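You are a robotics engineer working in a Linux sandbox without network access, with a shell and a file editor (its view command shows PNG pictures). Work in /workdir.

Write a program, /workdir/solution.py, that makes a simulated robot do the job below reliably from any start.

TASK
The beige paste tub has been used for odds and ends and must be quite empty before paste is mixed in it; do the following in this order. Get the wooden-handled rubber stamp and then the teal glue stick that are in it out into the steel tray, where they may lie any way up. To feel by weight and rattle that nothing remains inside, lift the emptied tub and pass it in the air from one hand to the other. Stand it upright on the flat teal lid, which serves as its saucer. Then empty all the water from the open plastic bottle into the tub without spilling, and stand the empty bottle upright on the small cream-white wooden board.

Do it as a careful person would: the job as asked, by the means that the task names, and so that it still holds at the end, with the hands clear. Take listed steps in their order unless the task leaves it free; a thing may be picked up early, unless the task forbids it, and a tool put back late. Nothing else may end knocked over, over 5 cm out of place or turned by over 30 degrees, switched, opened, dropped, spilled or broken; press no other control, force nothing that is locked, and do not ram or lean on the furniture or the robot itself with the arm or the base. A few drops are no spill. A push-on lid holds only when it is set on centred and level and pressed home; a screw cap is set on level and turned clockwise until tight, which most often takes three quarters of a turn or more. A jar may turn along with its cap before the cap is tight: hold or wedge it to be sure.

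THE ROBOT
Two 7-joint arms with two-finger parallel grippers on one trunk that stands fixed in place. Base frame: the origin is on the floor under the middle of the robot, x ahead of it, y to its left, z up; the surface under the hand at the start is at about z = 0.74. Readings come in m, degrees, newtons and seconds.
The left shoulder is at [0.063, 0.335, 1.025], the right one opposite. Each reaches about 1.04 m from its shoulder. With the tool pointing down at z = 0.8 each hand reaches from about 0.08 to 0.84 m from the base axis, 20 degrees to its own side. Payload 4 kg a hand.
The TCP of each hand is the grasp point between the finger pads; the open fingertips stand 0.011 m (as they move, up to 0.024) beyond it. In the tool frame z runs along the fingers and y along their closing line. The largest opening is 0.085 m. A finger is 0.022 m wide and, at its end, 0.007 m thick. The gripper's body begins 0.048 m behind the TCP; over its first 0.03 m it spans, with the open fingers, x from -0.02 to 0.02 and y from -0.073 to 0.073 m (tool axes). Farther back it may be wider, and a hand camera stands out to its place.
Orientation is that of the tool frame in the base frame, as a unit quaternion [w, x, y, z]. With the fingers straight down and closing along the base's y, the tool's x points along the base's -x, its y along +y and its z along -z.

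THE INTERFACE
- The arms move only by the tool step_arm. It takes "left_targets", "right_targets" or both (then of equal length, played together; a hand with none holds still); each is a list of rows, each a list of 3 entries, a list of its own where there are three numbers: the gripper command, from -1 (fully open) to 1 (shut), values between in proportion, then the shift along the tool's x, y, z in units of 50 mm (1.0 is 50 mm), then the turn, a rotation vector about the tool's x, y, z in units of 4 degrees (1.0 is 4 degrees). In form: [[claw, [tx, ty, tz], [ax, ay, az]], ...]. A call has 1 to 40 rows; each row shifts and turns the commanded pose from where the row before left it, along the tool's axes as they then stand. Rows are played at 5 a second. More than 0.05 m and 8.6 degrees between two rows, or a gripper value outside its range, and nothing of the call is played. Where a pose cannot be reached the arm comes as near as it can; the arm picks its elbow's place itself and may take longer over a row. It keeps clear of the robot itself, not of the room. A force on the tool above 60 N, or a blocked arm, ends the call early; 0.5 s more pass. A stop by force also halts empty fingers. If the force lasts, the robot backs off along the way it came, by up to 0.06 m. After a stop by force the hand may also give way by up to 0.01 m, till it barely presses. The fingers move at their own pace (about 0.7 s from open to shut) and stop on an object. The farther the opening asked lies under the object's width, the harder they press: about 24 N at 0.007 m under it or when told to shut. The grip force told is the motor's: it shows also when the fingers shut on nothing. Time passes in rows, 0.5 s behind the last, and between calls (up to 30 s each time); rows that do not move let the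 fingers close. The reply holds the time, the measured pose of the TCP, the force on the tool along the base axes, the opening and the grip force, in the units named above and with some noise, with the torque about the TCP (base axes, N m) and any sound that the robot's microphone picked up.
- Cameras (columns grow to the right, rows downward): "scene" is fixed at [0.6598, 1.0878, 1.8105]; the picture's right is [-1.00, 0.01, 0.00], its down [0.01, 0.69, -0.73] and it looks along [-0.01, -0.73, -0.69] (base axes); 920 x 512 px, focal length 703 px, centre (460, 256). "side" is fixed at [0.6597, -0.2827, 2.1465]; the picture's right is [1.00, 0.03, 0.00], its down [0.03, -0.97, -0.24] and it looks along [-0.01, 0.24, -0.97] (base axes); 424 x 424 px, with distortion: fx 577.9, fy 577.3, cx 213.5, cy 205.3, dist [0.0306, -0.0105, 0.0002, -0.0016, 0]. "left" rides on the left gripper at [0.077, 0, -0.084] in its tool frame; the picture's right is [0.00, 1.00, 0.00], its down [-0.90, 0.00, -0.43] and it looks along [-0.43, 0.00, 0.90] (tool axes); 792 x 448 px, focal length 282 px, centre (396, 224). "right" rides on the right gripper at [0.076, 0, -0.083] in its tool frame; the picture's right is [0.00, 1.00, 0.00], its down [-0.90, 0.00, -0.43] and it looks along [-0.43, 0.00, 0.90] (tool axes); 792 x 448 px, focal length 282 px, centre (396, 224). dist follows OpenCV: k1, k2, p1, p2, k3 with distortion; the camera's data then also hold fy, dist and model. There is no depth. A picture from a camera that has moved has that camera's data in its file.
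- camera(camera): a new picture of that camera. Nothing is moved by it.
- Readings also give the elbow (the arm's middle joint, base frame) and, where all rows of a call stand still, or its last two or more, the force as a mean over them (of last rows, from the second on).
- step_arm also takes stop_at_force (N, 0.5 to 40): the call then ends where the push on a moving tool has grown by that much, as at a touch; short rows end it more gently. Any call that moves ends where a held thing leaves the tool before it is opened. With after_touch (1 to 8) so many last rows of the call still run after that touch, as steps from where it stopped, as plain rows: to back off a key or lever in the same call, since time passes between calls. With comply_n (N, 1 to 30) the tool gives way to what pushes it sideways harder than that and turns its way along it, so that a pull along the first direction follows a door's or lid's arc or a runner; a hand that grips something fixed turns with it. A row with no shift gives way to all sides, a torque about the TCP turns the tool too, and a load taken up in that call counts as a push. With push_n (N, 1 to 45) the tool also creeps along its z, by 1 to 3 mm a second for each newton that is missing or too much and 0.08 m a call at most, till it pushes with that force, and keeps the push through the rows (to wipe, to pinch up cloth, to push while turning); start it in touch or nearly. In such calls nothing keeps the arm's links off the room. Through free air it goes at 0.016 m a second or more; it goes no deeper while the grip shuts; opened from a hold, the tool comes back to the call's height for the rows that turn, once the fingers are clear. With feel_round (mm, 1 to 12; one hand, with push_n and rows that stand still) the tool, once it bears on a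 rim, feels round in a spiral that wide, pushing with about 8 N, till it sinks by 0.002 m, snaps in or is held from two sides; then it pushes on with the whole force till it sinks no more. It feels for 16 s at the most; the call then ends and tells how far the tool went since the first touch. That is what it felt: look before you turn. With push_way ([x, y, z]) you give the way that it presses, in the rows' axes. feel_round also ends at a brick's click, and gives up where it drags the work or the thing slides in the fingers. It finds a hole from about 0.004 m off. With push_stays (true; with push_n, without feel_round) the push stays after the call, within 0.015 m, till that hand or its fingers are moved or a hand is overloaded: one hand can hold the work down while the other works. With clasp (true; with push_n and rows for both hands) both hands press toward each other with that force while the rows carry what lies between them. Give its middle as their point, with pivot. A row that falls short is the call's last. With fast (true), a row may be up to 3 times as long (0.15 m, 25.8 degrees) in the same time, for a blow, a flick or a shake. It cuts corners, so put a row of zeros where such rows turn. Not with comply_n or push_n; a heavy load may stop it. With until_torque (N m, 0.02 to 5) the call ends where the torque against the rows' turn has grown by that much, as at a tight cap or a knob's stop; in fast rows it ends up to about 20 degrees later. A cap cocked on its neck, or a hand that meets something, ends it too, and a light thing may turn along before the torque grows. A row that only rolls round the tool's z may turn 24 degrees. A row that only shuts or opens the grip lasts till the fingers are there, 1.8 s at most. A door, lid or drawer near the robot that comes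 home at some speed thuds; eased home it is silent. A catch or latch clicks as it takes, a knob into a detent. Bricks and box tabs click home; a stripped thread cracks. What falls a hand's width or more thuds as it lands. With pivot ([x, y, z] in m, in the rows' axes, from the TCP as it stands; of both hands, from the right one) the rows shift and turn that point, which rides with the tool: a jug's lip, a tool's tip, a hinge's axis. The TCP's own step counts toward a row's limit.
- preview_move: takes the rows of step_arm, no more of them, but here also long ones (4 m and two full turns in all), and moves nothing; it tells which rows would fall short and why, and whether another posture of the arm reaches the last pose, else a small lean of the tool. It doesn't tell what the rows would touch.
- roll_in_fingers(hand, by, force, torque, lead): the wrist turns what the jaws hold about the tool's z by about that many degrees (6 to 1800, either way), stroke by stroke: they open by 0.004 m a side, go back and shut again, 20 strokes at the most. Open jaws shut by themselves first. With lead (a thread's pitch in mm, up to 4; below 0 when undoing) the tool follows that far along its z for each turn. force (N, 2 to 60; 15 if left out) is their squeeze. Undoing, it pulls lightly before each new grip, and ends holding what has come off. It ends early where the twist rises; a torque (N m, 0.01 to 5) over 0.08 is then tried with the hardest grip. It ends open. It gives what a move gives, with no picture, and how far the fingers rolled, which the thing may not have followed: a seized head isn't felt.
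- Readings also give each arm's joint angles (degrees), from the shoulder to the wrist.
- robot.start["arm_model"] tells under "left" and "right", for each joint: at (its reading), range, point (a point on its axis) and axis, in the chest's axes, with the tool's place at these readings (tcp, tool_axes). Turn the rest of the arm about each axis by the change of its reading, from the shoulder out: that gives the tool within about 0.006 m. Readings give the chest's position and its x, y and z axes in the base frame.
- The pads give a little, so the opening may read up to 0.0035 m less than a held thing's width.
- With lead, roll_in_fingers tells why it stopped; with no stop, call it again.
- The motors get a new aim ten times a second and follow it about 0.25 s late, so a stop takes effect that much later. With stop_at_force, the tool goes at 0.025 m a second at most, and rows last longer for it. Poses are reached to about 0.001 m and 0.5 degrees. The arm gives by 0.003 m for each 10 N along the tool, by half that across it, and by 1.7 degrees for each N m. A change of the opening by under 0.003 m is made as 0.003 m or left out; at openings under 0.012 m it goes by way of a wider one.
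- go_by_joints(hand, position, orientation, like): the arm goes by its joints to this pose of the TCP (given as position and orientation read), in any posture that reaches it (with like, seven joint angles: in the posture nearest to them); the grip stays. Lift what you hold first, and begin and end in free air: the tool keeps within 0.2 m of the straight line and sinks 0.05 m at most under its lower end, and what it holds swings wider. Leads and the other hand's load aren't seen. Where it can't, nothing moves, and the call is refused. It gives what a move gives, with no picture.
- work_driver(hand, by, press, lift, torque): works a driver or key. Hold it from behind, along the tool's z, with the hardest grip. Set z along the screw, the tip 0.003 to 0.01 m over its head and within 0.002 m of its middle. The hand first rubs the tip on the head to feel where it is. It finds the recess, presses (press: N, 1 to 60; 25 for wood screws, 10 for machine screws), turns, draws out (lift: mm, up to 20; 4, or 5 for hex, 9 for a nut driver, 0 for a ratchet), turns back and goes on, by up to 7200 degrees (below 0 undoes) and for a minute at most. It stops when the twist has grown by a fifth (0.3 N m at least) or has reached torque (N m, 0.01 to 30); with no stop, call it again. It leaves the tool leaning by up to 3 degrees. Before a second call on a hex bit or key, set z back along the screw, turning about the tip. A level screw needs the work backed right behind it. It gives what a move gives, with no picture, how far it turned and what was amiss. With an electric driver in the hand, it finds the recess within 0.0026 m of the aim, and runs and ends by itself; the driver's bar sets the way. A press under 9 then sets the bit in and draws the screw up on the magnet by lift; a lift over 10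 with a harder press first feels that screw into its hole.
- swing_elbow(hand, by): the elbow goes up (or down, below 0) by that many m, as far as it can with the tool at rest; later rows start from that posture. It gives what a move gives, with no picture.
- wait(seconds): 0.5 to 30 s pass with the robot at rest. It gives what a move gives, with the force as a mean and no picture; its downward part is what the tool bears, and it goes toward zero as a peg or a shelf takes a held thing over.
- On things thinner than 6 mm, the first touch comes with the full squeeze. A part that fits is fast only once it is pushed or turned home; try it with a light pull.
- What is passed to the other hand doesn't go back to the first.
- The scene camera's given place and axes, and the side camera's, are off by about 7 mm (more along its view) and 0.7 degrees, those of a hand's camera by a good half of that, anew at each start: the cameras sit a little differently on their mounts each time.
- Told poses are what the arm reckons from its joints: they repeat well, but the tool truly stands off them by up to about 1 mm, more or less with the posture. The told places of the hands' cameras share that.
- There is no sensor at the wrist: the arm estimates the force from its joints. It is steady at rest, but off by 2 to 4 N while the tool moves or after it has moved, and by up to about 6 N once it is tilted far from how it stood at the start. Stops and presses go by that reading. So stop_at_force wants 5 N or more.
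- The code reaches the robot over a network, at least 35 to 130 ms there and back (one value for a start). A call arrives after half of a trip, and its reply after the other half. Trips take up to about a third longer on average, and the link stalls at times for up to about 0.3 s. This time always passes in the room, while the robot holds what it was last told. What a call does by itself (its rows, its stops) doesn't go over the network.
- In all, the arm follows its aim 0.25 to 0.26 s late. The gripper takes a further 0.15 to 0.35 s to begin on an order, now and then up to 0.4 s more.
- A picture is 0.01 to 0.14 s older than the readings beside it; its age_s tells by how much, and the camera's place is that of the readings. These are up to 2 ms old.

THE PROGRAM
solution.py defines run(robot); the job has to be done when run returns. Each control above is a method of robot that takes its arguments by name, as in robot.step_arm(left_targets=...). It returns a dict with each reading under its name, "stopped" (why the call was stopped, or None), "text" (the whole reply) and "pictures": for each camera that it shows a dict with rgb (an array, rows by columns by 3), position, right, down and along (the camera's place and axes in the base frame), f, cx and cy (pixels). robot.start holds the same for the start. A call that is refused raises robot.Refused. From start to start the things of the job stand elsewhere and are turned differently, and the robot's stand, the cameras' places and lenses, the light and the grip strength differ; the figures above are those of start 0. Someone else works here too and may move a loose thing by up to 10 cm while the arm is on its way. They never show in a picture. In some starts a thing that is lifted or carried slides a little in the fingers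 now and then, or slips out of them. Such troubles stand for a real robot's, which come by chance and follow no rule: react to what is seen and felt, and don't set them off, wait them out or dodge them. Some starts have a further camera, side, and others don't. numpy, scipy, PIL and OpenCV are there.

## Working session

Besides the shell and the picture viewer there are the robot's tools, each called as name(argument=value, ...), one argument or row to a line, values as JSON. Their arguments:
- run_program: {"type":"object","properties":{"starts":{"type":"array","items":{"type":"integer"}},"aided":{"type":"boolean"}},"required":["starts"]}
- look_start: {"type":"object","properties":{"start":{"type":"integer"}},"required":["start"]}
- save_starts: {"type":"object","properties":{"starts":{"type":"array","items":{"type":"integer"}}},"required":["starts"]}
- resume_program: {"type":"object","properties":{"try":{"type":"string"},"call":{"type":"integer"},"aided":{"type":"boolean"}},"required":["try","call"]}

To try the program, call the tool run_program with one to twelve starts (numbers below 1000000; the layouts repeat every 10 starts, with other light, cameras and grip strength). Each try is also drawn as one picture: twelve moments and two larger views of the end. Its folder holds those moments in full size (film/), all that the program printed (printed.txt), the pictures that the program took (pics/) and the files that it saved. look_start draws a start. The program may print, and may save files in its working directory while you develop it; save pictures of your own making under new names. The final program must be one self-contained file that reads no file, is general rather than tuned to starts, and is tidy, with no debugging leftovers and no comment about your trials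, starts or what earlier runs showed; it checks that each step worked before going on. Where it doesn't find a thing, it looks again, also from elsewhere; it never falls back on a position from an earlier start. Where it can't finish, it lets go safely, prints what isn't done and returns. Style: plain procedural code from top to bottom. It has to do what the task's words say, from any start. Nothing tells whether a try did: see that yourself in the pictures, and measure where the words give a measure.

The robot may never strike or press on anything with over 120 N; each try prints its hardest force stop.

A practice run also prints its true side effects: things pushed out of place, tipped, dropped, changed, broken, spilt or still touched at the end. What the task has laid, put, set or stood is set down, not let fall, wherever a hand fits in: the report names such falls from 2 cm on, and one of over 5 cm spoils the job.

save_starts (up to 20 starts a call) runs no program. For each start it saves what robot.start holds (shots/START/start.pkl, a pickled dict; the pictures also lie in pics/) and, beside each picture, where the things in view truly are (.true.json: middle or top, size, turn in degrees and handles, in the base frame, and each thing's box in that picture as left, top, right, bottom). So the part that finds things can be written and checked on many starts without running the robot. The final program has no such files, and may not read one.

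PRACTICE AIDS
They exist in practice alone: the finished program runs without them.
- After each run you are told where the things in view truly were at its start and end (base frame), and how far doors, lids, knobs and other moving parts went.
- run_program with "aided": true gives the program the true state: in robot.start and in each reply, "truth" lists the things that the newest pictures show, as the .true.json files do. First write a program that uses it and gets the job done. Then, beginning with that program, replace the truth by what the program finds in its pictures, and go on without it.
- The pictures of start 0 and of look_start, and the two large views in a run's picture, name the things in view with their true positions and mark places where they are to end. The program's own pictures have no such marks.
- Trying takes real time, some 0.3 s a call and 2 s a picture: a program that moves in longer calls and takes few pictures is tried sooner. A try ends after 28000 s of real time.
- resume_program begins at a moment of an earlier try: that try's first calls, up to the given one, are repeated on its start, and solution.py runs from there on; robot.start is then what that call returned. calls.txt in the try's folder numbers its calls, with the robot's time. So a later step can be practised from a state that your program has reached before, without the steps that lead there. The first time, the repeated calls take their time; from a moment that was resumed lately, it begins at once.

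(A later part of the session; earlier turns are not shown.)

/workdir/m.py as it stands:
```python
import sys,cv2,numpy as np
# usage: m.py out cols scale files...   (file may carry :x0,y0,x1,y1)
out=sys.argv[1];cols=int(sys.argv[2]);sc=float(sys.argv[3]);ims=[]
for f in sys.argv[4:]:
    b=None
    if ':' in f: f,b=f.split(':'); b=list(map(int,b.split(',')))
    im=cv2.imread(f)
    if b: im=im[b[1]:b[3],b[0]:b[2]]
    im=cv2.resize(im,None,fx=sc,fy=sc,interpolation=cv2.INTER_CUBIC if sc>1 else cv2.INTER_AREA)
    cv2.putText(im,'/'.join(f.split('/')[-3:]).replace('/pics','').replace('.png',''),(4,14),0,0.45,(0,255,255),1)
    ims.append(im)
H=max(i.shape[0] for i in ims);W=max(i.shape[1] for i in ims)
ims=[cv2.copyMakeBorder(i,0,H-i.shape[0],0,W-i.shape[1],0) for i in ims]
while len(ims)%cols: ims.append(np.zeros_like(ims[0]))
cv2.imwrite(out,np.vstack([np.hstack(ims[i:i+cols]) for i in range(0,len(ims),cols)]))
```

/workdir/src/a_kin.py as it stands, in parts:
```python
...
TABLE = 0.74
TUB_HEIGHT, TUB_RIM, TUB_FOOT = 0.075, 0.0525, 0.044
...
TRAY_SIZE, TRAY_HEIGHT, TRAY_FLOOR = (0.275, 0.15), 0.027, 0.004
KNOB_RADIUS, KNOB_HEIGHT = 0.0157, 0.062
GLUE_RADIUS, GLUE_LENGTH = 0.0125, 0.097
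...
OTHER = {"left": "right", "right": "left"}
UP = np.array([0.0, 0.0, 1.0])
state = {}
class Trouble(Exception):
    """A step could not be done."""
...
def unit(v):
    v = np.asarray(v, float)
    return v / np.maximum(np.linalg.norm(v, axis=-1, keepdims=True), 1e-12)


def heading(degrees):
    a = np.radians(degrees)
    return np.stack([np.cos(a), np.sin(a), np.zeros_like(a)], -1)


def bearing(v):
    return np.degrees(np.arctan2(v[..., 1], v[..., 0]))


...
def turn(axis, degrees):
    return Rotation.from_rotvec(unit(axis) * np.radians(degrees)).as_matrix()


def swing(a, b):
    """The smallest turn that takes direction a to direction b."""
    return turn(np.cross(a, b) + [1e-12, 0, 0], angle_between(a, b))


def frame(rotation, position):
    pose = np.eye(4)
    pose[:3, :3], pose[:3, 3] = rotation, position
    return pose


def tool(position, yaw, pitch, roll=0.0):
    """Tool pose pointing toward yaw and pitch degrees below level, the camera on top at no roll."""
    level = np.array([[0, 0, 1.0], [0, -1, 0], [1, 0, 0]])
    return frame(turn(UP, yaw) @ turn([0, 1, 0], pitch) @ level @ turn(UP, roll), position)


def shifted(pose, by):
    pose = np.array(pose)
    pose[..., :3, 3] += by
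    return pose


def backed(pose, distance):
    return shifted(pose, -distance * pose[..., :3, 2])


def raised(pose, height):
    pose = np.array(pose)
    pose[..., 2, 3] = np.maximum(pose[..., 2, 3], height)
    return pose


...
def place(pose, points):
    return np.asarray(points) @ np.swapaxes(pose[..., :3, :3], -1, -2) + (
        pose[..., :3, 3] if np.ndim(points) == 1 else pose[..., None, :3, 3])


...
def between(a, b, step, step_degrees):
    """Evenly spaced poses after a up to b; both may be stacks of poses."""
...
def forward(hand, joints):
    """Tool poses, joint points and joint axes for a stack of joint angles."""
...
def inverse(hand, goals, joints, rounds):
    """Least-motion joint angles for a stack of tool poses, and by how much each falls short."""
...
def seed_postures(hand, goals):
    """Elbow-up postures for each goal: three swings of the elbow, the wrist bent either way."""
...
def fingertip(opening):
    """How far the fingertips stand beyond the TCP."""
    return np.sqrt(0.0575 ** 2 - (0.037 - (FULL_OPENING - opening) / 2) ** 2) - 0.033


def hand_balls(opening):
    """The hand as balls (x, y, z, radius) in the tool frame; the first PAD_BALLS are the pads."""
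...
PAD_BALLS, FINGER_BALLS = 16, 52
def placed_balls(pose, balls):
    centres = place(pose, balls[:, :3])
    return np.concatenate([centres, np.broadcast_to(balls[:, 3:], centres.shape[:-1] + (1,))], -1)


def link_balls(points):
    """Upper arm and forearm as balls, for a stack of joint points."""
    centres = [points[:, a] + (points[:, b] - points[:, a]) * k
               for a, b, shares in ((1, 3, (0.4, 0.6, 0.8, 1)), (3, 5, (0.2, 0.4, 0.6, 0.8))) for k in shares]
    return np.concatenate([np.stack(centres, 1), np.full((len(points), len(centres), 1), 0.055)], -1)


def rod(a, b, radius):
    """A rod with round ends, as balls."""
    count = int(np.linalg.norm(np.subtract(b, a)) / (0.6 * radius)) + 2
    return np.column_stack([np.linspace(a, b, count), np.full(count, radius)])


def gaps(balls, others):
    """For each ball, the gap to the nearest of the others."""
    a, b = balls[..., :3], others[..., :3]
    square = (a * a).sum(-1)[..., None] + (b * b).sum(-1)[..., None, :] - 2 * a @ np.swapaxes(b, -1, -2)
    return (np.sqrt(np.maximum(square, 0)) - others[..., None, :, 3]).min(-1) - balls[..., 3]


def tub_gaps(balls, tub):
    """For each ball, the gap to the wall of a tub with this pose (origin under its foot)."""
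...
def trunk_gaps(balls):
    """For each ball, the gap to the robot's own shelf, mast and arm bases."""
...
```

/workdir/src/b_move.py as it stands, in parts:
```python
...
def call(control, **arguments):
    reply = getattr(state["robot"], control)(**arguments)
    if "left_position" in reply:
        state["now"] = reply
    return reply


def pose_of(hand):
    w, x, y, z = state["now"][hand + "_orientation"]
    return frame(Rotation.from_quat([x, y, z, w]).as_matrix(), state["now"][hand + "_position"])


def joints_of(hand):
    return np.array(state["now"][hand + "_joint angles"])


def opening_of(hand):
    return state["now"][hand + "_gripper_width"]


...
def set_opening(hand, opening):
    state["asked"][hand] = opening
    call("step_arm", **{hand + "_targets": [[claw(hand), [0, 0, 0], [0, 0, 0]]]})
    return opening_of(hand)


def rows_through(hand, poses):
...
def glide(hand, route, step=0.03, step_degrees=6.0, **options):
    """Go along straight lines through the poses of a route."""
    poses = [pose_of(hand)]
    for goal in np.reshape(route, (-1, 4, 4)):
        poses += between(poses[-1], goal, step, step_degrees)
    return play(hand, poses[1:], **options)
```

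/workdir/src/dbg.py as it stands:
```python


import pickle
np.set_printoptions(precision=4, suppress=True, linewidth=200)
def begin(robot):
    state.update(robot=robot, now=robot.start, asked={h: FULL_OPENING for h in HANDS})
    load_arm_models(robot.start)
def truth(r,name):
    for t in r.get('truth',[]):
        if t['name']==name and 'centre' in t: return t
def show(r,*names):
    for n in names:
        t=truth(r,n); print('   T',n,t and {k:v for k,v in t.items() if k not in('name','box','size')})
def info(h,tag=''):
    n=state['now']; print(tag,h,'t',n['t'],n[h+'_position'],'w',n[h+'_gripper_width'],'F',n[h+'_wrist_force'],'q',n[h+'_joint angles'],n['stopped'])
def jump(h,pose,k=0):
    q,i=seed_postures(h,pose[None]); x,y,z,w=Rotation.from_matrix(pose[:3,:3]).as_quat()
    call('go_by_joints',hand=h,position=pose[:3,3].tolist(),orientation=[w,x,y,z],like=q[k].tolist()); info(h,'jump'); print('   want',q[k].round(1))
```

View /workdir/v/a.png

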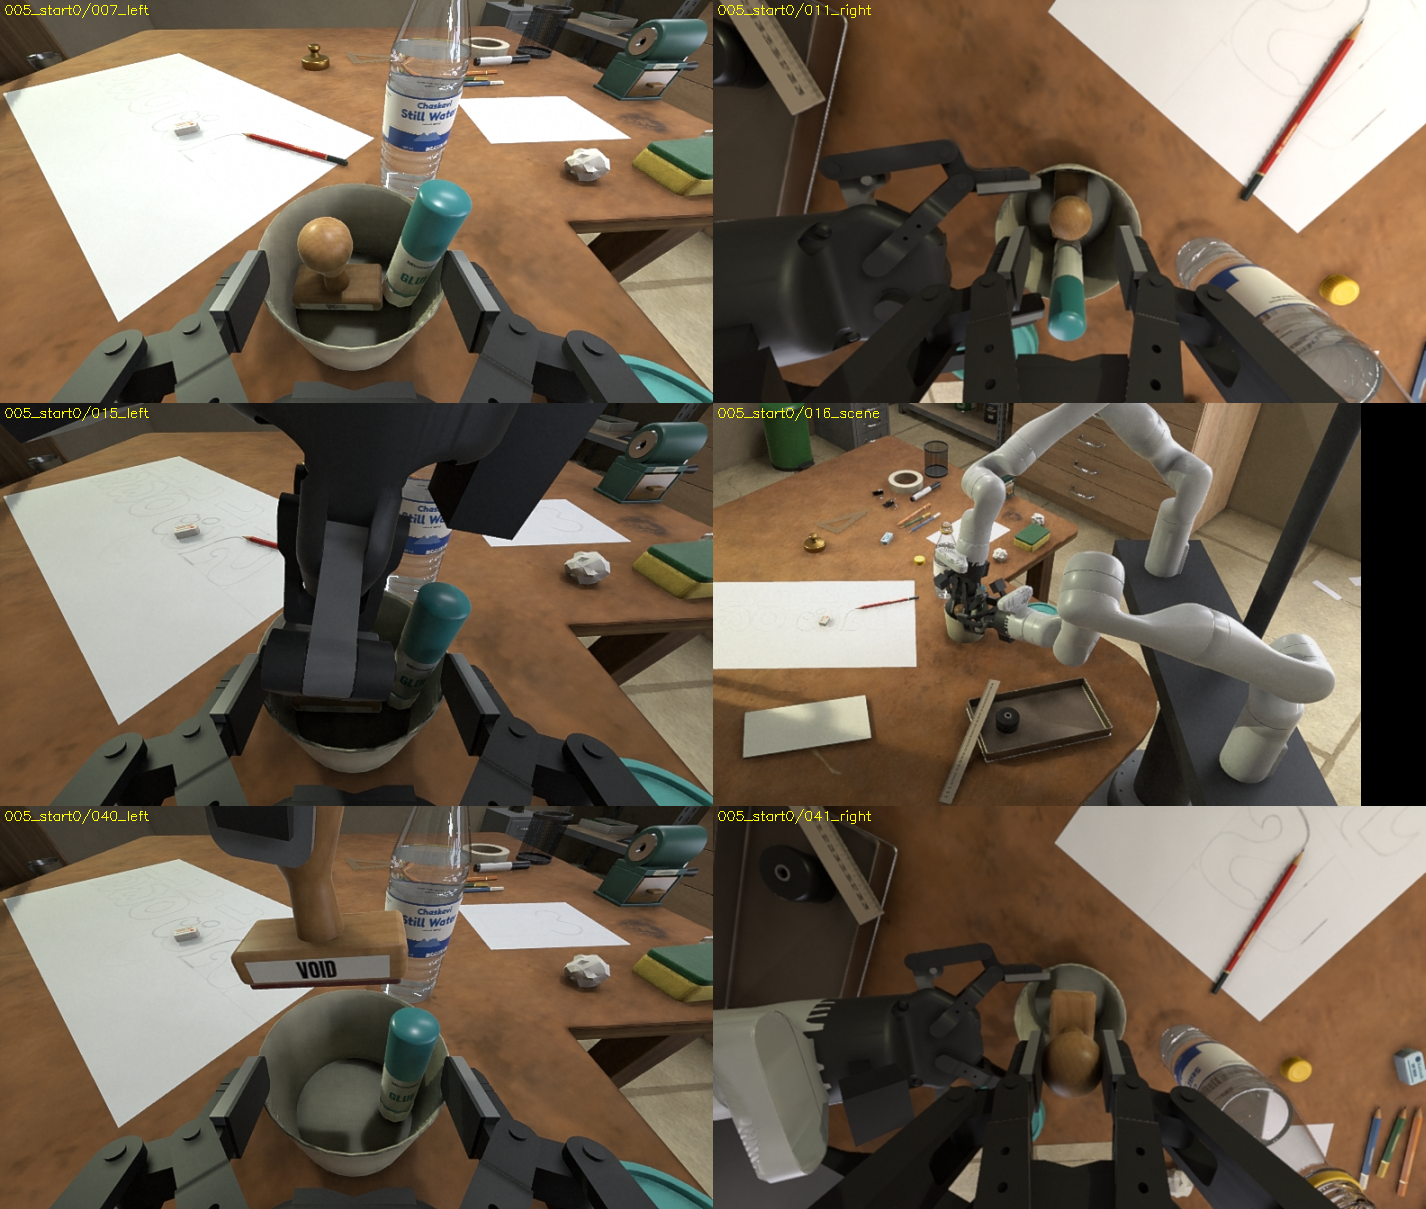

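```bash
cd /workdir; cat > src/c_plan.py <<'E'


# ---------------------------------------------------------------- planning

SAFE_HEIGHT = 1.07
WRIST = 0.31

# Each thing as balls in its own frame, whose origin is the middle of its foot.
SHAPES = {
    "bottle": np.vstack([rod([0, 0, 0.026], [0, 0, 0.135], 0.033), rod([0, 0, 0.162], [0, 0, 0.163], 0.026),
                         rod([0, 0, 0.183], [0, 0, 0.2], 0.017)]),
    "glue": rod([0, 0, 0.01], [0, 0, GLUE_LENGTH - 0.01], 0.0135),
    "stamp": np.vstack([rod([0, 0, 0.03], [0, 0, KNOB_HEIGHT], KNOB_RADIUS),
                        rod([-0.018, 0, 0.012], [0.018, 0, 0.012], 0.019)]),
    "tub": np.array([[*(radius * heading(a) + height * UP), 0.014] for a in range(0, 360, 30)
                     for radius, height in ((0.033, 0.012), (0.037, 0.038), (0.041, 0.064))])}


def arm_balls(hand, joints, opening):
    pose, points, _ = forward(hand, joints)
    return np.concatenate([placed_balls(pose, hand_balls(opening)), link_balls(points)], 1)


def surroundings(hand, opening=None, skip=(), load=None, other=None, pinch=False):
    """What a moving hand has to keep clear of. load is (name, pose in the tool frame)."""
    opening = opening_of(hand) if opening is None else opening
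    if other is None:
        other = arm_balls(OTHER[hand], joints_of(OTHER[hand])[None], opening_of(OTHER[hand]))[0]
    things = {name: pose for name, pose in state["things"].items()
              if name in SHAPES and name not in skip and not (load and name == load[0])}
    solid = [placed_balls(pose, SHAPES[name]) for name, pose in things.items() if name != "tub"]
    return {"hand": hand_balls(opening), "other": other, "tub": things.get("tub"), "pinch": pinch,
            "solid": np.vstack(solid + [[0, 0, 0, 0.1]]),
            "load": placed_balls(load[1], SHAPES[load[0]]) if load else np.zeros((0, 4))}


def room_for(poses, links, around):
    """How much room a stack of tool poses has: 1 is ample, 0 is none."""
    own = placed_balls(poses, np.vstack([around["hand"], around["load"]]))
    balls = np.concatenate([own, links], 1)
    is_finger = np.arange(balls.shape[1]) < FINGER_BALLS
    is_load = np.zeros(balls.shape[1], bool)
    is_load[len(around["hand"]):own.shape[1]] = True
    gap = gaps(balls, around["solid"])
    if around["tub"] is not None:
        to_tub = tub_gaps(balls, around["tub"])
        if around["pinch"]:
            to_tub[:, :PAD_BALLS] = 1
        gap = np.minimum(gap, to_tub)
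    room = (gap + 0.003 * is_load) / np.where(is_finger | is_load, 0.006, 0.025)
    back = np.linalg.norm(balls[..., :3] - poses[:, None, :3, 3], axis=-1)
    clutter = np.where(is_finger, 0, np.clip(0.3 * back, 0.02, 0.12))
    height = balls[..., 2] - balls[..., 3] - TABLE - clutter
    room = np.minimum(room, np.where(is_load, 1, height / np.where(is_finger, 0.003, 0.02)))
    room = np.minimum(room, gaps(balls, around["other"]) / np.where(back < 0.2, 0.02, 0.04))
    room[:, :own.shape[1]] = np.minimum(room[:, :own.shape[1]], trunk_gaps(own) / 0.04)
    return np.minimum(room.min(1), 1)


def room_for_hand(poses, around):
    return room_for(poses, np.zeros((len(poses), 0, 4)), around)


def ease(hand, joints, around):
    """Like room_for, for whole postures: also counts joint limits and a low elbow."""
    low, high = state["arm"][hand]["range"].T
    pose, points, _ = forward(hand, joints)
    limits = (np.minimum(joints - low, high - joints) - 2) / [20, 20, 20, 16, 22, 16, 22]
    elbow = (points[:, 3, 2] - 0.95) / 0.15
    return np.minimum.reduce([room_for(pose, link_balls(points), around), limits.min(1), elbow])


def follow(hand, joints, routes, around):
    """The least ease along each route from each posture, and the postures at the end."""
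    joints, margin = np.array(joints, float), np.ones(len(joints))
    last = forward(hand, joints)[0]
    for goal in np.swapaxes(routes, 0, 1):
        alive = np.flatnonzero(margin > 0)
        for poses in between(last[alive], goal[alive], 0.03, 8) if len(alive) else []:
            live = margin[alive] > 0
            if not live.any():
                break
            now = alive[live]
            joints[now], miss = inverse(hand, poses[live], joints[now], 6)
            margin[now] = np.where(miss > 0.003, -1, np.minimum(margin[now], ease(hand, joints[now], around)))
        last = goal
    return margin, joints


def gate(hand, poses, height=SAFE_HEIGHT):
    """Poses high over the things and in easy reach, from which these can be come at."""
    poses = raised(poses, height)
    wrist = backed(poses, WRIST)[..., :3, 3] - state["arm"][hand]["points"][1]
    out = np.linalg.norm(wrist[..., :2], axis=-1)
    wanted = np.clip(out, np.sqrt(np.maximum(0.36 ** 2 - wrist[..., 2] ** 2, 0.04)),
                     np.sqrt(np.maximum(0.68 ** 2 - wrist[..., 2] ** 2, 0.04)))
    return shifted(poses, unit(wrist * [1, 1, 0]) * (wanted - out)[..., None])


def ways_to(hand, routes, around, by_joints=True):
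    """All ways into these routes, as (score, route's index, lead-in, end posture), best first."""
    routes = np.asarray(routes)
    index = np.flatnonzero(room_for_hand(routes[:, -1], around) > 0)
    if not len(index):
        return []
    routes, now = routes[index], joints_of(hand)
    here = gate(hand, pose_of(hand))
    there = gate(hand, routes[:, 0])
    lifted = np.tile(raised(pose_of(hand), min(here[2, 3], pose_of(hand)[2, 3] + 0.06)), (len(routes), 1, 1))
    ways = []
    for cost, lead in ((0, []), (0.06, [lifted, np.tile(here, (len(routes), 1, 1)), there])):
        whole = np.concatenate([np.stack(lead, 1), routes], 1) if lead else routes
        margin, ends = follow(hand, np.tile(now, (len(routes), 1)), whole, around)
        ways += [(margin[k] - cost - 0.0003 * np.abs(ends[k] - now).max(), index[k],
                  {"glide": whole[k, :len(lead) + 1]}, ends[k]) for k in np.flatnonzero(margin > 0)]
    if by_joints:
        seeds, of = seed_postures(hand, there)
        margin, ends = follow(hand, seeds, routes[of], around)
        ways += [(margin[k] - 0.15 - 0.0003 * np.abs(ends[k] - now).max(), index[of[k]],
                  {"joints": seeds[k], "glide": routes[of[k], :1]}, ends[k]) for k in np.flatnonzero(margin > 0)]
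    return sorted(ways, key=lambda way: -way[0])


def best_ways(ways, liking):
    return sorted([(score + liking[k], k, lead, end) for score, k, lead, end in ways], key=lambda way: -way[0])


def rise(hand):
    """Bring a hand up over the things."""
    pose = pose_of(hand)
    if pose[2, 3] < SAFE_HEIGHT - 0.005:
        return glide(hand, [raised(pose, min(SAFE_HEIGHT, pose[2, 3] + 0.06)), gate(hand, pose)], 0.04)
    return None


def change_posture(hand, joints):
    """Go by joints to a high posture, on a way that is clear of the things. Says whether it did."""
    around = surroundings(hand)
    rise(hand)
    for height in (None, 1.2):
        goal = joints
        if height:
            glide(hand, gate(hand, pose_of(hand), height), 0.04)
            goal = inverse(hand, gate(hand, forward(hand, joints[None])[0], height), joints[None], 30)[0][0]
        poses, points, _ = forward(hand, np.linspace(joints_of(hand), goal, 40))
        if room_for(poses, link_balls(points), around).min() < 0.5:
            continue
        x, y, z, w = Rotation.from_matrix(poses[-1, :3, :3]).as_quat()
        try:
            reply = call("go_by_joints", hand=hand, position=poses[-1, :3, 3].tolist(),
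                         orientation=[w, x, y, z], like=goal.tolist())
        except state["robot"].Refused:
            continue
        if not reply["stopped"]:
            return not glide(hand, forward(hand, joints[None])[0]) if height else True
    return False


def enter(hand, ways, what):
    """Take the best way that works, up to the first pose of its route. Returns the route's index."""
    for _, index, lead, _ in ways[:6]:
        if "joints" in lead and not change_posture(hand, lead["joints"]):
            continue
        stopped = glide(hand, lead["glide"], 0.035, 8)
        if stopped:
            raise Trouble(f"the {hand} hand was stopped on its way to {what}: {stopped}")
        return index
    raise Trouble(f"the {hand} hand finds no way to {what}")


def approach(hand, routes, liking, around, what, by_joints=True):
    return enter(hand, best_ways(ways_to(hand, routes, around, by_joints), liking), what)
E
cat >> src/dbg.py <<'E'
def true_update(cam='scene'):
    r=call('camera',camera=cam)
    absorb(r); return r
def absorb(r):
    th=state.setdefault('things',{})
    for key,name in (('tub','paste tub'),('lid','tub lid'),('bottle','water bottle'),('board','primed board'),('tray','steel tray'),('glue','glue stick'),('stamp','rubber stamp')):
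        t=truth(r,name)
        if t is None: continue
        c=np.array(t['centre']); R=turn(UP,t['yaw']); h=t['size'][2]
        if key=='stamp':
            ax=unit(np.array(t['handles'][0])-c); R=swing(UP,ax)@R
        th[key]=frame(R,c-R[:,2]*h/2)
    for t in r.get('truth',[]):
        if t['name']=='steel tray' and 'top' in t: th['tray']=frame(turn(UP,t['yaw']),[*t['top'][:2],TABLE])
E
cat > ex5.py <<'E'
def pos(name): return state['things'][name][:3,3]
def pinch_pose(tub,angle,lean,flip,depth=0.022):
    out=heading(angle); wall=unit(out*(TUB_RIM-TUB_FOOT)+UP*TUB_HEIGHT); tang=np.cross(UP,out)
    z=-(wall*np.cos(np.radians(lean))+tang*np.sin(np.radians(lean))); y=np.cross(tang,wall)*flip
    return tub@frame(np.column_stack([np.cross(y,z),y,z]),out*TUB_RIM+UP*TUB_HEIGHT+z*(depth-fingertip(0)))
def park(hand):
    s=1 if hand=='left' else -1
    R=[[tool([0.36,0.48*s,1.15],y,p)] for y in range(-180,180,30) for p in (90,70,50)]
    approach(hand,R,np.zeros(len(R)),surroundings(hand),'park'); info(hand,'park')
def tt(tag):
    print(tag,'cpu',round(time.process_time(),1),'t',state['now']['t'])
import time
def to_tray(h,name,spot):
    th=state['things']; rel=np.linalg.inv(pose_of(h))@th[name]
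    goal=place(th['tray'],np.array(spot))
    G=[frame(turn(UP,y),goal)@np.linalg.inv(rel) for y in range(-180,180,15)]
    R=[[shifted(g,UP*0.1),shifted(g,UP*0.01)] for g in G]
    k=approach(h,R,np.zeros(len(R)),surroundings(h,load=(name,rel)),'tray',False); info(h,'over tray')
    true_update(h)
    glide(h,R[k][1]); print(glide(h,shifted(G[k],-UP*0.008),0.002,stop_at_force=5)); info(h,'down'); print(G[k][:3,3])
    set_opening(h,opening_of(h)+0.016); glide(h,R[k][0]); show(true_update(h),'rubber stamp','glue stick')
def run(robot):
    begin(robot); absorb(robot.start); th=state['things']
    tub=pos('tub')+UP*TUB_HEIGHT; knob=place(th['stamp'],UP*KNOB_HEIGHT)
    fork=shifted(backed(tool(tub-heading(-49)*0.018,-49,20),0.011),UP*0.0105)
    park('right')
    R=[[shifted(fork,UP*0.07),shifted(fork,UP*0.012)]]
    approach('left',R,[0],surroundings('left'),'fork'); info('left','fork'); tt('fork')
    true_update('left')
    glide('left',R[0][1]); print(glide('left',shifted(fork,-UP*0.01),step=0.002,stop_at_force=5)); info('left')
    h='right'; set_opening(h,0.046)
    G=[backed(tool(knob,y,p,r),0.006) for y in range(-180,180,10) for p in (90,80,70,60) for r in (0,180)]
    R=[[shifted(g,UP*0.13),g] for g in G]
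    k=approach(h,R,np.zeros(len(R)),surroundings(h,skip=['stamp']),'knob'); info(h,'knob'); tt('knob'); print(G[k])
    true_update(h); true_update('left')
    glide(h,G[k],0.015); set_opening(h,0); info(h)
    print(glide(h,shifted(G[k],UP*0.01),0.002)); print(glide(h,R[k][0],0.015)); info(h)
    show(true_update('left'),'rubber stamp','glue stick','paste tub'); true_update(h)
    glide('left',shifted(pose_of('left'),UP*0.03-heading(-49)*0.05)); park('left')
    to_tray(h,'stamp',[0.03,0,TRAY_FLOOR]); tt('stamp done')
    true_update('scene'); set_opening(h,0.04)
    cap=place(th['glue'],UP*0.085)
    G=[backed(tool(cap,y,p,r),0.01) for y in range(-180,180,10) for p in (90,80,70,60) for r in (0,180)]
    R=[[shifted(g,UP*0.12),g] for g in G]
    k=approach(h,R,np.array([-0.3*g[2,2] for g in G]),surroundings(h,skip=['glue']),'glue'); info(h,'glue')
    true_update(h); glide(h,G[k],0.015); set_opening(h,0); info(h); print(glide(h,R[k][0],0.015)); 
    show(true_update(h),'glue stick')
    to_tray(h,'glue',[0.09,0.02,TRAY_FLOOR]); tt('glue done')
    # tub
    true_update('scene'); set_opening(h,0.03)
    C=[(a,l,f) for a in range(-180,180,15) for l in (-30,30) for f in (-1,1)]
    G=[pinch_pose(th['tub'],*c) for c in C]
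    R=[[shifted(g,UP*0.1),backed(g,0.04),g] for g in G]
    k=approach(h,R,np.zeros(len(R)),surroundings(h,pinch=True),'tub'); info(h,'tub'); print(C[k])
    true_update(h); glide(h,R[k][1:],0.015); set_opening(h,0); info(h); print(glide(h,R[k][0],0.015)); info(h)
    show(true_update(h),'paste tub'); a0,l0,f0=C[k]; a0+=bearing(G[k][:3,3]*0+np.array([1,0,0]))
    rel=np.linalg.inv(pose_of(h))@th['tub']
    H=[frame(turn(UP,y),[0.55,0.0,0.9])@np.linalg.inv(rel) for y in range(-180,180,15)]
    k=approach(h,[[g] for g in H],np.array([g[1,2] for g in H]),surroundings(h,load=('tub',rel)),'pass',False); info(h,'pass')
    show(true_update(h),'paste tub')
    o='left'; set_opening(o,0.03)
    C=[(a,l,f) for a in range(-180,180,15) for l in (-40,-30,-20,20,30,40) for f in (-1,1)]
    G=[pinch_pose(th['tub'],*c) for c in C]
    R=[[backed(g,0.08),g] for g in G]
    W=best_ways(ways_to(o,R,surroundings(o,pinch=True)),np.zeros(len(R))); print([(round(w[0],2),C[w[1]]) for w in W[:10]])
    k=enter(o,W,'take'); info(o,'take'); tt('take')
    true_update(o); print(call('preview_move',left_targets=rows_through(o,between(pose_of(o),G[k],0.015,5)))['text'])
    print(glide(o,G[k],0.015)); info(o); print(G[k][:3,3]); set_opening(o,0); info(o); info(h); true_update('scene')
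    set_opening(h,0.025); show(true_update(o),'paste tub'); print(glide(h,backed(pose_of(h),0.06),0.015)); show(true_update(h),'paste tub')
    rel=np.linalg.inv(pose_of(o))@th['tub']
    park(h); true_update(h)
    goal=pos('lid')+UP*0.004
    G=[frame(turn(UP,y),goal)@np.linalg.inv(rel) for y in range(-180,180,15)]
    R=[[shifted(g,UP*0.1),shifted(g,UP*0.018)] for g in G]
    k=approach(o,R,np.zeros(len(R)),surroundings(o,load=('tub',rel)),'lid',False); info(o,'over lid')
    true_update(o); glide(o,R[k][1]); print(glide(o,shifted(G[k],-UP*0.008),0.002,stop_at_force=5)); info(o,'down'); print(G[k][:3,3])
    show(true_update(o),'paste tub','tub lid')
    set_opening(o,0.025); glide(o,backed(pose_of(o),0.06),0.015); show(true_update(o),'paste tub','tub lid'); tt('tub done')
    park(o)
E
cat src/a_kin.py src/b_move.py src/c_plan.py src/dbg.py ex5.py > solution.py
```

```text
(no output)
```

run_program(
  starts=[0],
  aided=true,
)

```text
start 0: the program ran to its end; ended at 111 s after 74 calls; force stops 0; side effects: none; picture: runs/006_start0/film.png
truly, at the start (base frame, m): rubber stamp middle [0.623, -0.063, 0.791], turned -142.0 degrees; steel tray top [0.466, 0.218, 0.744], turned -166.0 degrees; glue stick middle [0.583, -0.095, 0.808], turned -139.0 degrees; paste tub middle [0.611, -0.071, 0.778], turned -140.0 degrees; tub lid middle [0.424, -0.108, 0.746], turned -142.0 degrees; water bottle middle [0.66, -0.219, 0.846], turned -131.0 degrees; primed board middle [0.958, 0.234, 0.744], turned -169.0 degrees; steel tray middle [0.466, 0.218, 0.753], turned -166.0 degrees
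truly, at the end (base frame, m): rubber stamp middle [0.431, 0.211, 0.783], turned -104.0 degrees; steel tray top [0.466, 0.218, 0.744], turned -166.0 degrees; glue stick middle [0.384, 0.178, 0.792], turned -90.0 degrees; paste tub middle [0.424, -0.108, 0.791], turned -105.0 degrees; tub lid middle [0.424, -0.108, 0.746], turned -142.0 degrees; water bottle middle [0.66, -0.219, 0.846], turned -131.0 degrees; primed board middle [0.958, 0.234, 0.744], turned -169.0 degrees; sponge middle [0.41, -0.453, 0.756]; paper ball middle [0.383, -0.551, 0.755]; paper ball middle [0.509, -0.367, 0.757]
6] None
   T paste tub {'centre': [0.55, -0.001, 0.938], 'yaw': -90.0, 'tilt': 2, 'foot_top_z': [0.898, 0.979]}
[(np.float64(0.98), (135, 30, -1)), (np.float64(0.98), (135, 20, -1)), (np.float64(0.98), (120, 20, -1)), (np.float64(0.98), (105, 20, -1)), (np.float64(0.98), (120, 30, -1)), (np.float64(0.98), (75, 40, 1)), (np.float64(0.98), (135, 40, -1)), (np.float64(0.97), (90, 20, -1)), (np.float64(0.97), (105, 30, -1)), (np.float64(0.97), (90, 40, 1))]
take left t 87.7 [0.5639, 0.0711, 1.0459] w 0.0295 F [-2.0, 1.6, 0.2] q [9.9, 19.9, -9.9, 90.7, -20.4, 46.5, 35.9] None
take cpu 7.0 t 87.7
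every row is in reach
None
 left t 89.8 [0.5858, 0.0366, 0.9775] w 0.0295 F [-2.9, 1.5, -0.7] q [13.1, 28.0, -10.6, 91.8, -20.3, 36.6, 35.7] None
[0.5865 0.0371 0.9774]
 left t 91.2 [0.5848, 0.0364, 0.9774] w 0.0077 F [-5.3, 0.9, -0.3] q [12.9, 28.0, -10.9, 91.9, -20.2, 36.7, 36.3] None
 right t 91.2 [0.499, -0.0145, 0.9756] w 0.0065 F [3.0, 1.2, 0.4] q [2.5, 29.6, -25.8, 92.7, -20.8, 48.2, 90.6] None
   T paste tub {'centre': [0.554, -0.004, 0.941], 'yaw': -85.0, 'tilt': 1, 'foot_top_z': [0.901, 0.98]}
None
   T paste tub {'centre': [0.554, -0.004, 0.941], 'yaw': -85.0, 'tilt': 2, 'foot_top_z': [0.901, 0.98]}
park right t 98.0 [0.3617, -0.4798, 1.1509] w 0.0248 F [0.9, -0.4, 0.9] q [-28.4, 3.3, -2.0, 83.9, 0.2, 92.9, 86.9] None
over lid left t 100.1 [0.4676, -0.0802, 0.9169] w 0.0065 F [-3.9, 0.2, -0.1] q [21.3, 32.0, -20.0, 100.3, -19.4, 26.3, 42.5] None
stopped in row 7 (left hand): the force on the tool changed by as much as was asked; the commanded pose now lies on the row's line, as far along as the tool got
down left t 103.4 [0.4679, -0.0806, 0.8283] w 0.0065 F [-3.0, 1.3, 1.0] q [18.8, 42.5, -23.9, 103.9, -19.3, 13.8, 47.7] stopped in row 7 (left hand): the force on the tool changed by as much as was asked; the commanded pose now lies on the row's line, as far along as the tool got
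[ 0.468  -0.0806  0.8175]
   T paste tub {'centre': [0.423, -0.108, 0.792], 'yaw': -105.0, 'tilt': 2, 'foot_top_z': [0.752, 0.833]}
   T tub lid {'centre': [0.424, -0.108, 0.746], 'yaw': -142.0, 'tilt': 0, 'foot_top_z': [0.74, 0.753]}
   T paste tub {'centre': [0.424, -0.108, 0.791], 'yaw': -105.0, 'tilt': 0, 'foot_top_z': [0.753, 0.828]}
   T tub lid {'centre': [0.424, -0.108, 0.746], 'yaw': -142.0, 'tilt': 0, 'foot_top_z': [0.74, 0.753]}
tub done cpu 7.8 t 106.0
park left t 110.8 [0.3595, 0.48, 1.1504] w 0.0248 F [-1.9, 0.0, -2.3] q [-25.9, -10.0, 9.6, 99.6, -10.3, 73.9, 36.9] None
```

```bash
cd /workdir; cut -c1-200 runs/006_start0/printed.txt | head -42; P=runs/006_start0/pics; L=($(ls $P/*.png | grep -v 000_)); echo ${#L[@]}; python3 m.py v/a.png 3 0.62 ${L[@]:5:21}
```

```text
park right t 3.7 [0.3602, -0.4792, 1.1497] w 0.0853 F [-1.1, -1.2, 3.0] q [-18.9, 2.7, 8.5, 84.8, -0.6, 92.6, 147.4] None
fork left t 12.4 [0.5921, -0.05, 0.9] w 0.0853 F [-4.7, 3.8, -1.7] q [-3.7, 57.3, -42.1, 119.2, 12.4, -47.3, 33.2] None
fork cpu 1.1 t 12.4
stopped in row 10 (left hand): the force on the tool changed by as much as was asked; the commanded pose now lies on the row's line, as far along as the tool got
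 left t 16.0 [0.5926, -0.0494, 0.8293] w 0.0853 F [-4.3, 3.9, -2.1] q [-1.8, 67.5, -38.0, 117.3, 17.3, -54.1, 35.1] stopped in row 10 (left hand): the force on the tool changed by as much as was asked
knob right t 23.0 [0.6233, -0.062, 0.9482] w 0.0465 F [0.6, -0.1, 0.5] q [21.9, 35.4, 2.4, 78.6, -14.8, 49.8, 37.8] None
knob cpu 2.3 t 23.0
[[ 0.604   0.766   0.2198  0.6238]
 [ 0.7198 -0.6428  0.262  -0.0625]
 [ 0.342   0.     -0.9397  0.8195]
 [ 0.      0.      0.      1.    ]]
 right t 27.4 [0.6238, -0.063, 0.8198] w 0.0313 F [1.0, -1.9, 1.9] q [20.4, 44.9, -0.2, 87.6, -18.7, 31.1, 44.2] None
None
None
 right t 31.2 [0.623, -0.0625, 0.9492] w 0.0313 F [-0.2, 0.8, 0.1] q [22.1, 35.0, 2.6, 79.2, -14.9, 49.1, 38.0] None
   T rubber stamp {'centre': [0.624, -0.064, 0.92], 'yaw': -142.0, 'tilt': 6, 'foot_top_z': [0.878, 0.962], 'handles': [[0.625, -0.062, 0.941]]}
   T glue stick {'centre': [0.589, -0.091, 0.792], 'yaw': -139.0, 'tilt': 0, 'foot_top_z': [0.744, 0.841]}
   T paste tub {'centre': [0.612, -0.071, 0.778], 'yaw': -139.0, 'tilt': 0, 'foot_top_z': [0.74, 0.815]}
park left t 39.7 [0.3604, 0.4797, 1.1498] w 0.0853 F [-1.0, 1.6, -2.9] q [-18.4, -25.0, 1.7, 118.7, 9.6, 46.7, -13.8] None
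over tray right t 42.5 [0.4347, 0.2081, 0.9116] w 0.0307 F [0.8, -0.8, 1.0] q [40.2, 41.6, -12.0, 78.2, -14.0, 41.9, 48.1] None
stopped in row 9 (right hand): the force on the tool changed by as much as was asked; the commanded pose now lies on the row's line, as far along as the tool got
down right t 46.3 [0.4361, 0.2083, 0.8131] w 0.0307 F [0.5, 0.2, 1.6] q [40.2, 49.7, -11.9, 83.0, -17.3, 29.5, 54.0] stopped in row 9 (right hand): the force on the tool changed by as much as was aske
[0.436  0.2083 0.8123]
   T rubber stamp {'centre': [0.431, 0.211, 0.783], 'yaw': -104.0, 'tilt': 0, 'foot_top_z': [0.744, 0.822], 'handles': [[0.431, 0.211, 0.805]]}
   T glue stick {'centre': [0.589, -0.091, 0.792], 'yaw': -139.0, 'tilt': 0, 'foot_top_z': [0.744, 0.841]}
stamp done cpu 3.0 t 48.9
glue right t 53.9 [0.5859, -0.0942, 0.9578] w 0.0403 F [-1.3, -0.9, -0.5] q [19.2, 24.3, 1.3, 101.1, -24.4, 28.6, 40.6] None
 right t 57.7 [0.5849, -0.0947, 0.8363] w 0.0245 F [-0.6, 0.9, 0.4] q [11.4, 37.2, -10.5, 108.4, -29.1, 8.2, 49.7] None
None
   T glue stick {'centre': [0.59, -0.092, 0.911], 'yaw': -140.0, 'tilt': 0, 'foot_top_z': [0.863, 0.96]}
over tray right t 63.0 [0.3804, 0.1704, 0.9383] w 0.0245 F [0.3, -1.3, -0.2] q [36.8, 31.6, -15.7, 94.5, -20.2, 33.1, 56.2] None
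stopped in row 7 (right hand): the force on the tool changed by as much as was asked; the commanded pose now lies on the row's line, as far along as the tool got
down right t 66.2 [0.3824, 0.1723, 0.8403] w 0.0245 F [0.6, -1.8, 3.1] q [34.0, 42.1, -20.1, 99.0, -21.0, 19.5, 62.2] stopped in row 7 (right hand): the force on the tool changed by as much as was ask
[0.3815 0.1717 0.8388]
   T rubber stamp {'centre': [0.431, 0.211, 0.783], 'yaw': -104.0, 'tilt': 0, 'foot_top_z': [0.744, 0.822], 'handles': [[0.431, 0.211, 0.805]]}
   T glue stick {'centre': [0.384, 0.178, 0.792], 'yaw': -90.0, 'tilt': 0, 'foot_top_z': [0.744, 0.841]}
glue done cpu 4.4 t 68.8
tub right t 73.5 [0.5683, -0.0435, 0.9167] w 0.0304 F [-0.8, -0.4, -1.0] q [19.5, 28.9, -5.6, 103.2, -23.5, 21.2, 54.3] None
(-75, 30, -1)
 right t 77.2 [0.5677, -0.0429, 0.8172] w 0.0065 F [0.0, 0.2, 1.4] q [13.9, 40.6, -14.6, 108.3, -24.8, 3.7, 59.4] None
None
 right t 79.2 [0.5674, -0.0437, 0.9167] w 0.0065 F [0.7, -0.7, 0.3] q [19.8, 28.7, -5.7, 103.7, -22.2, 20.3, 52.7] None
24
```

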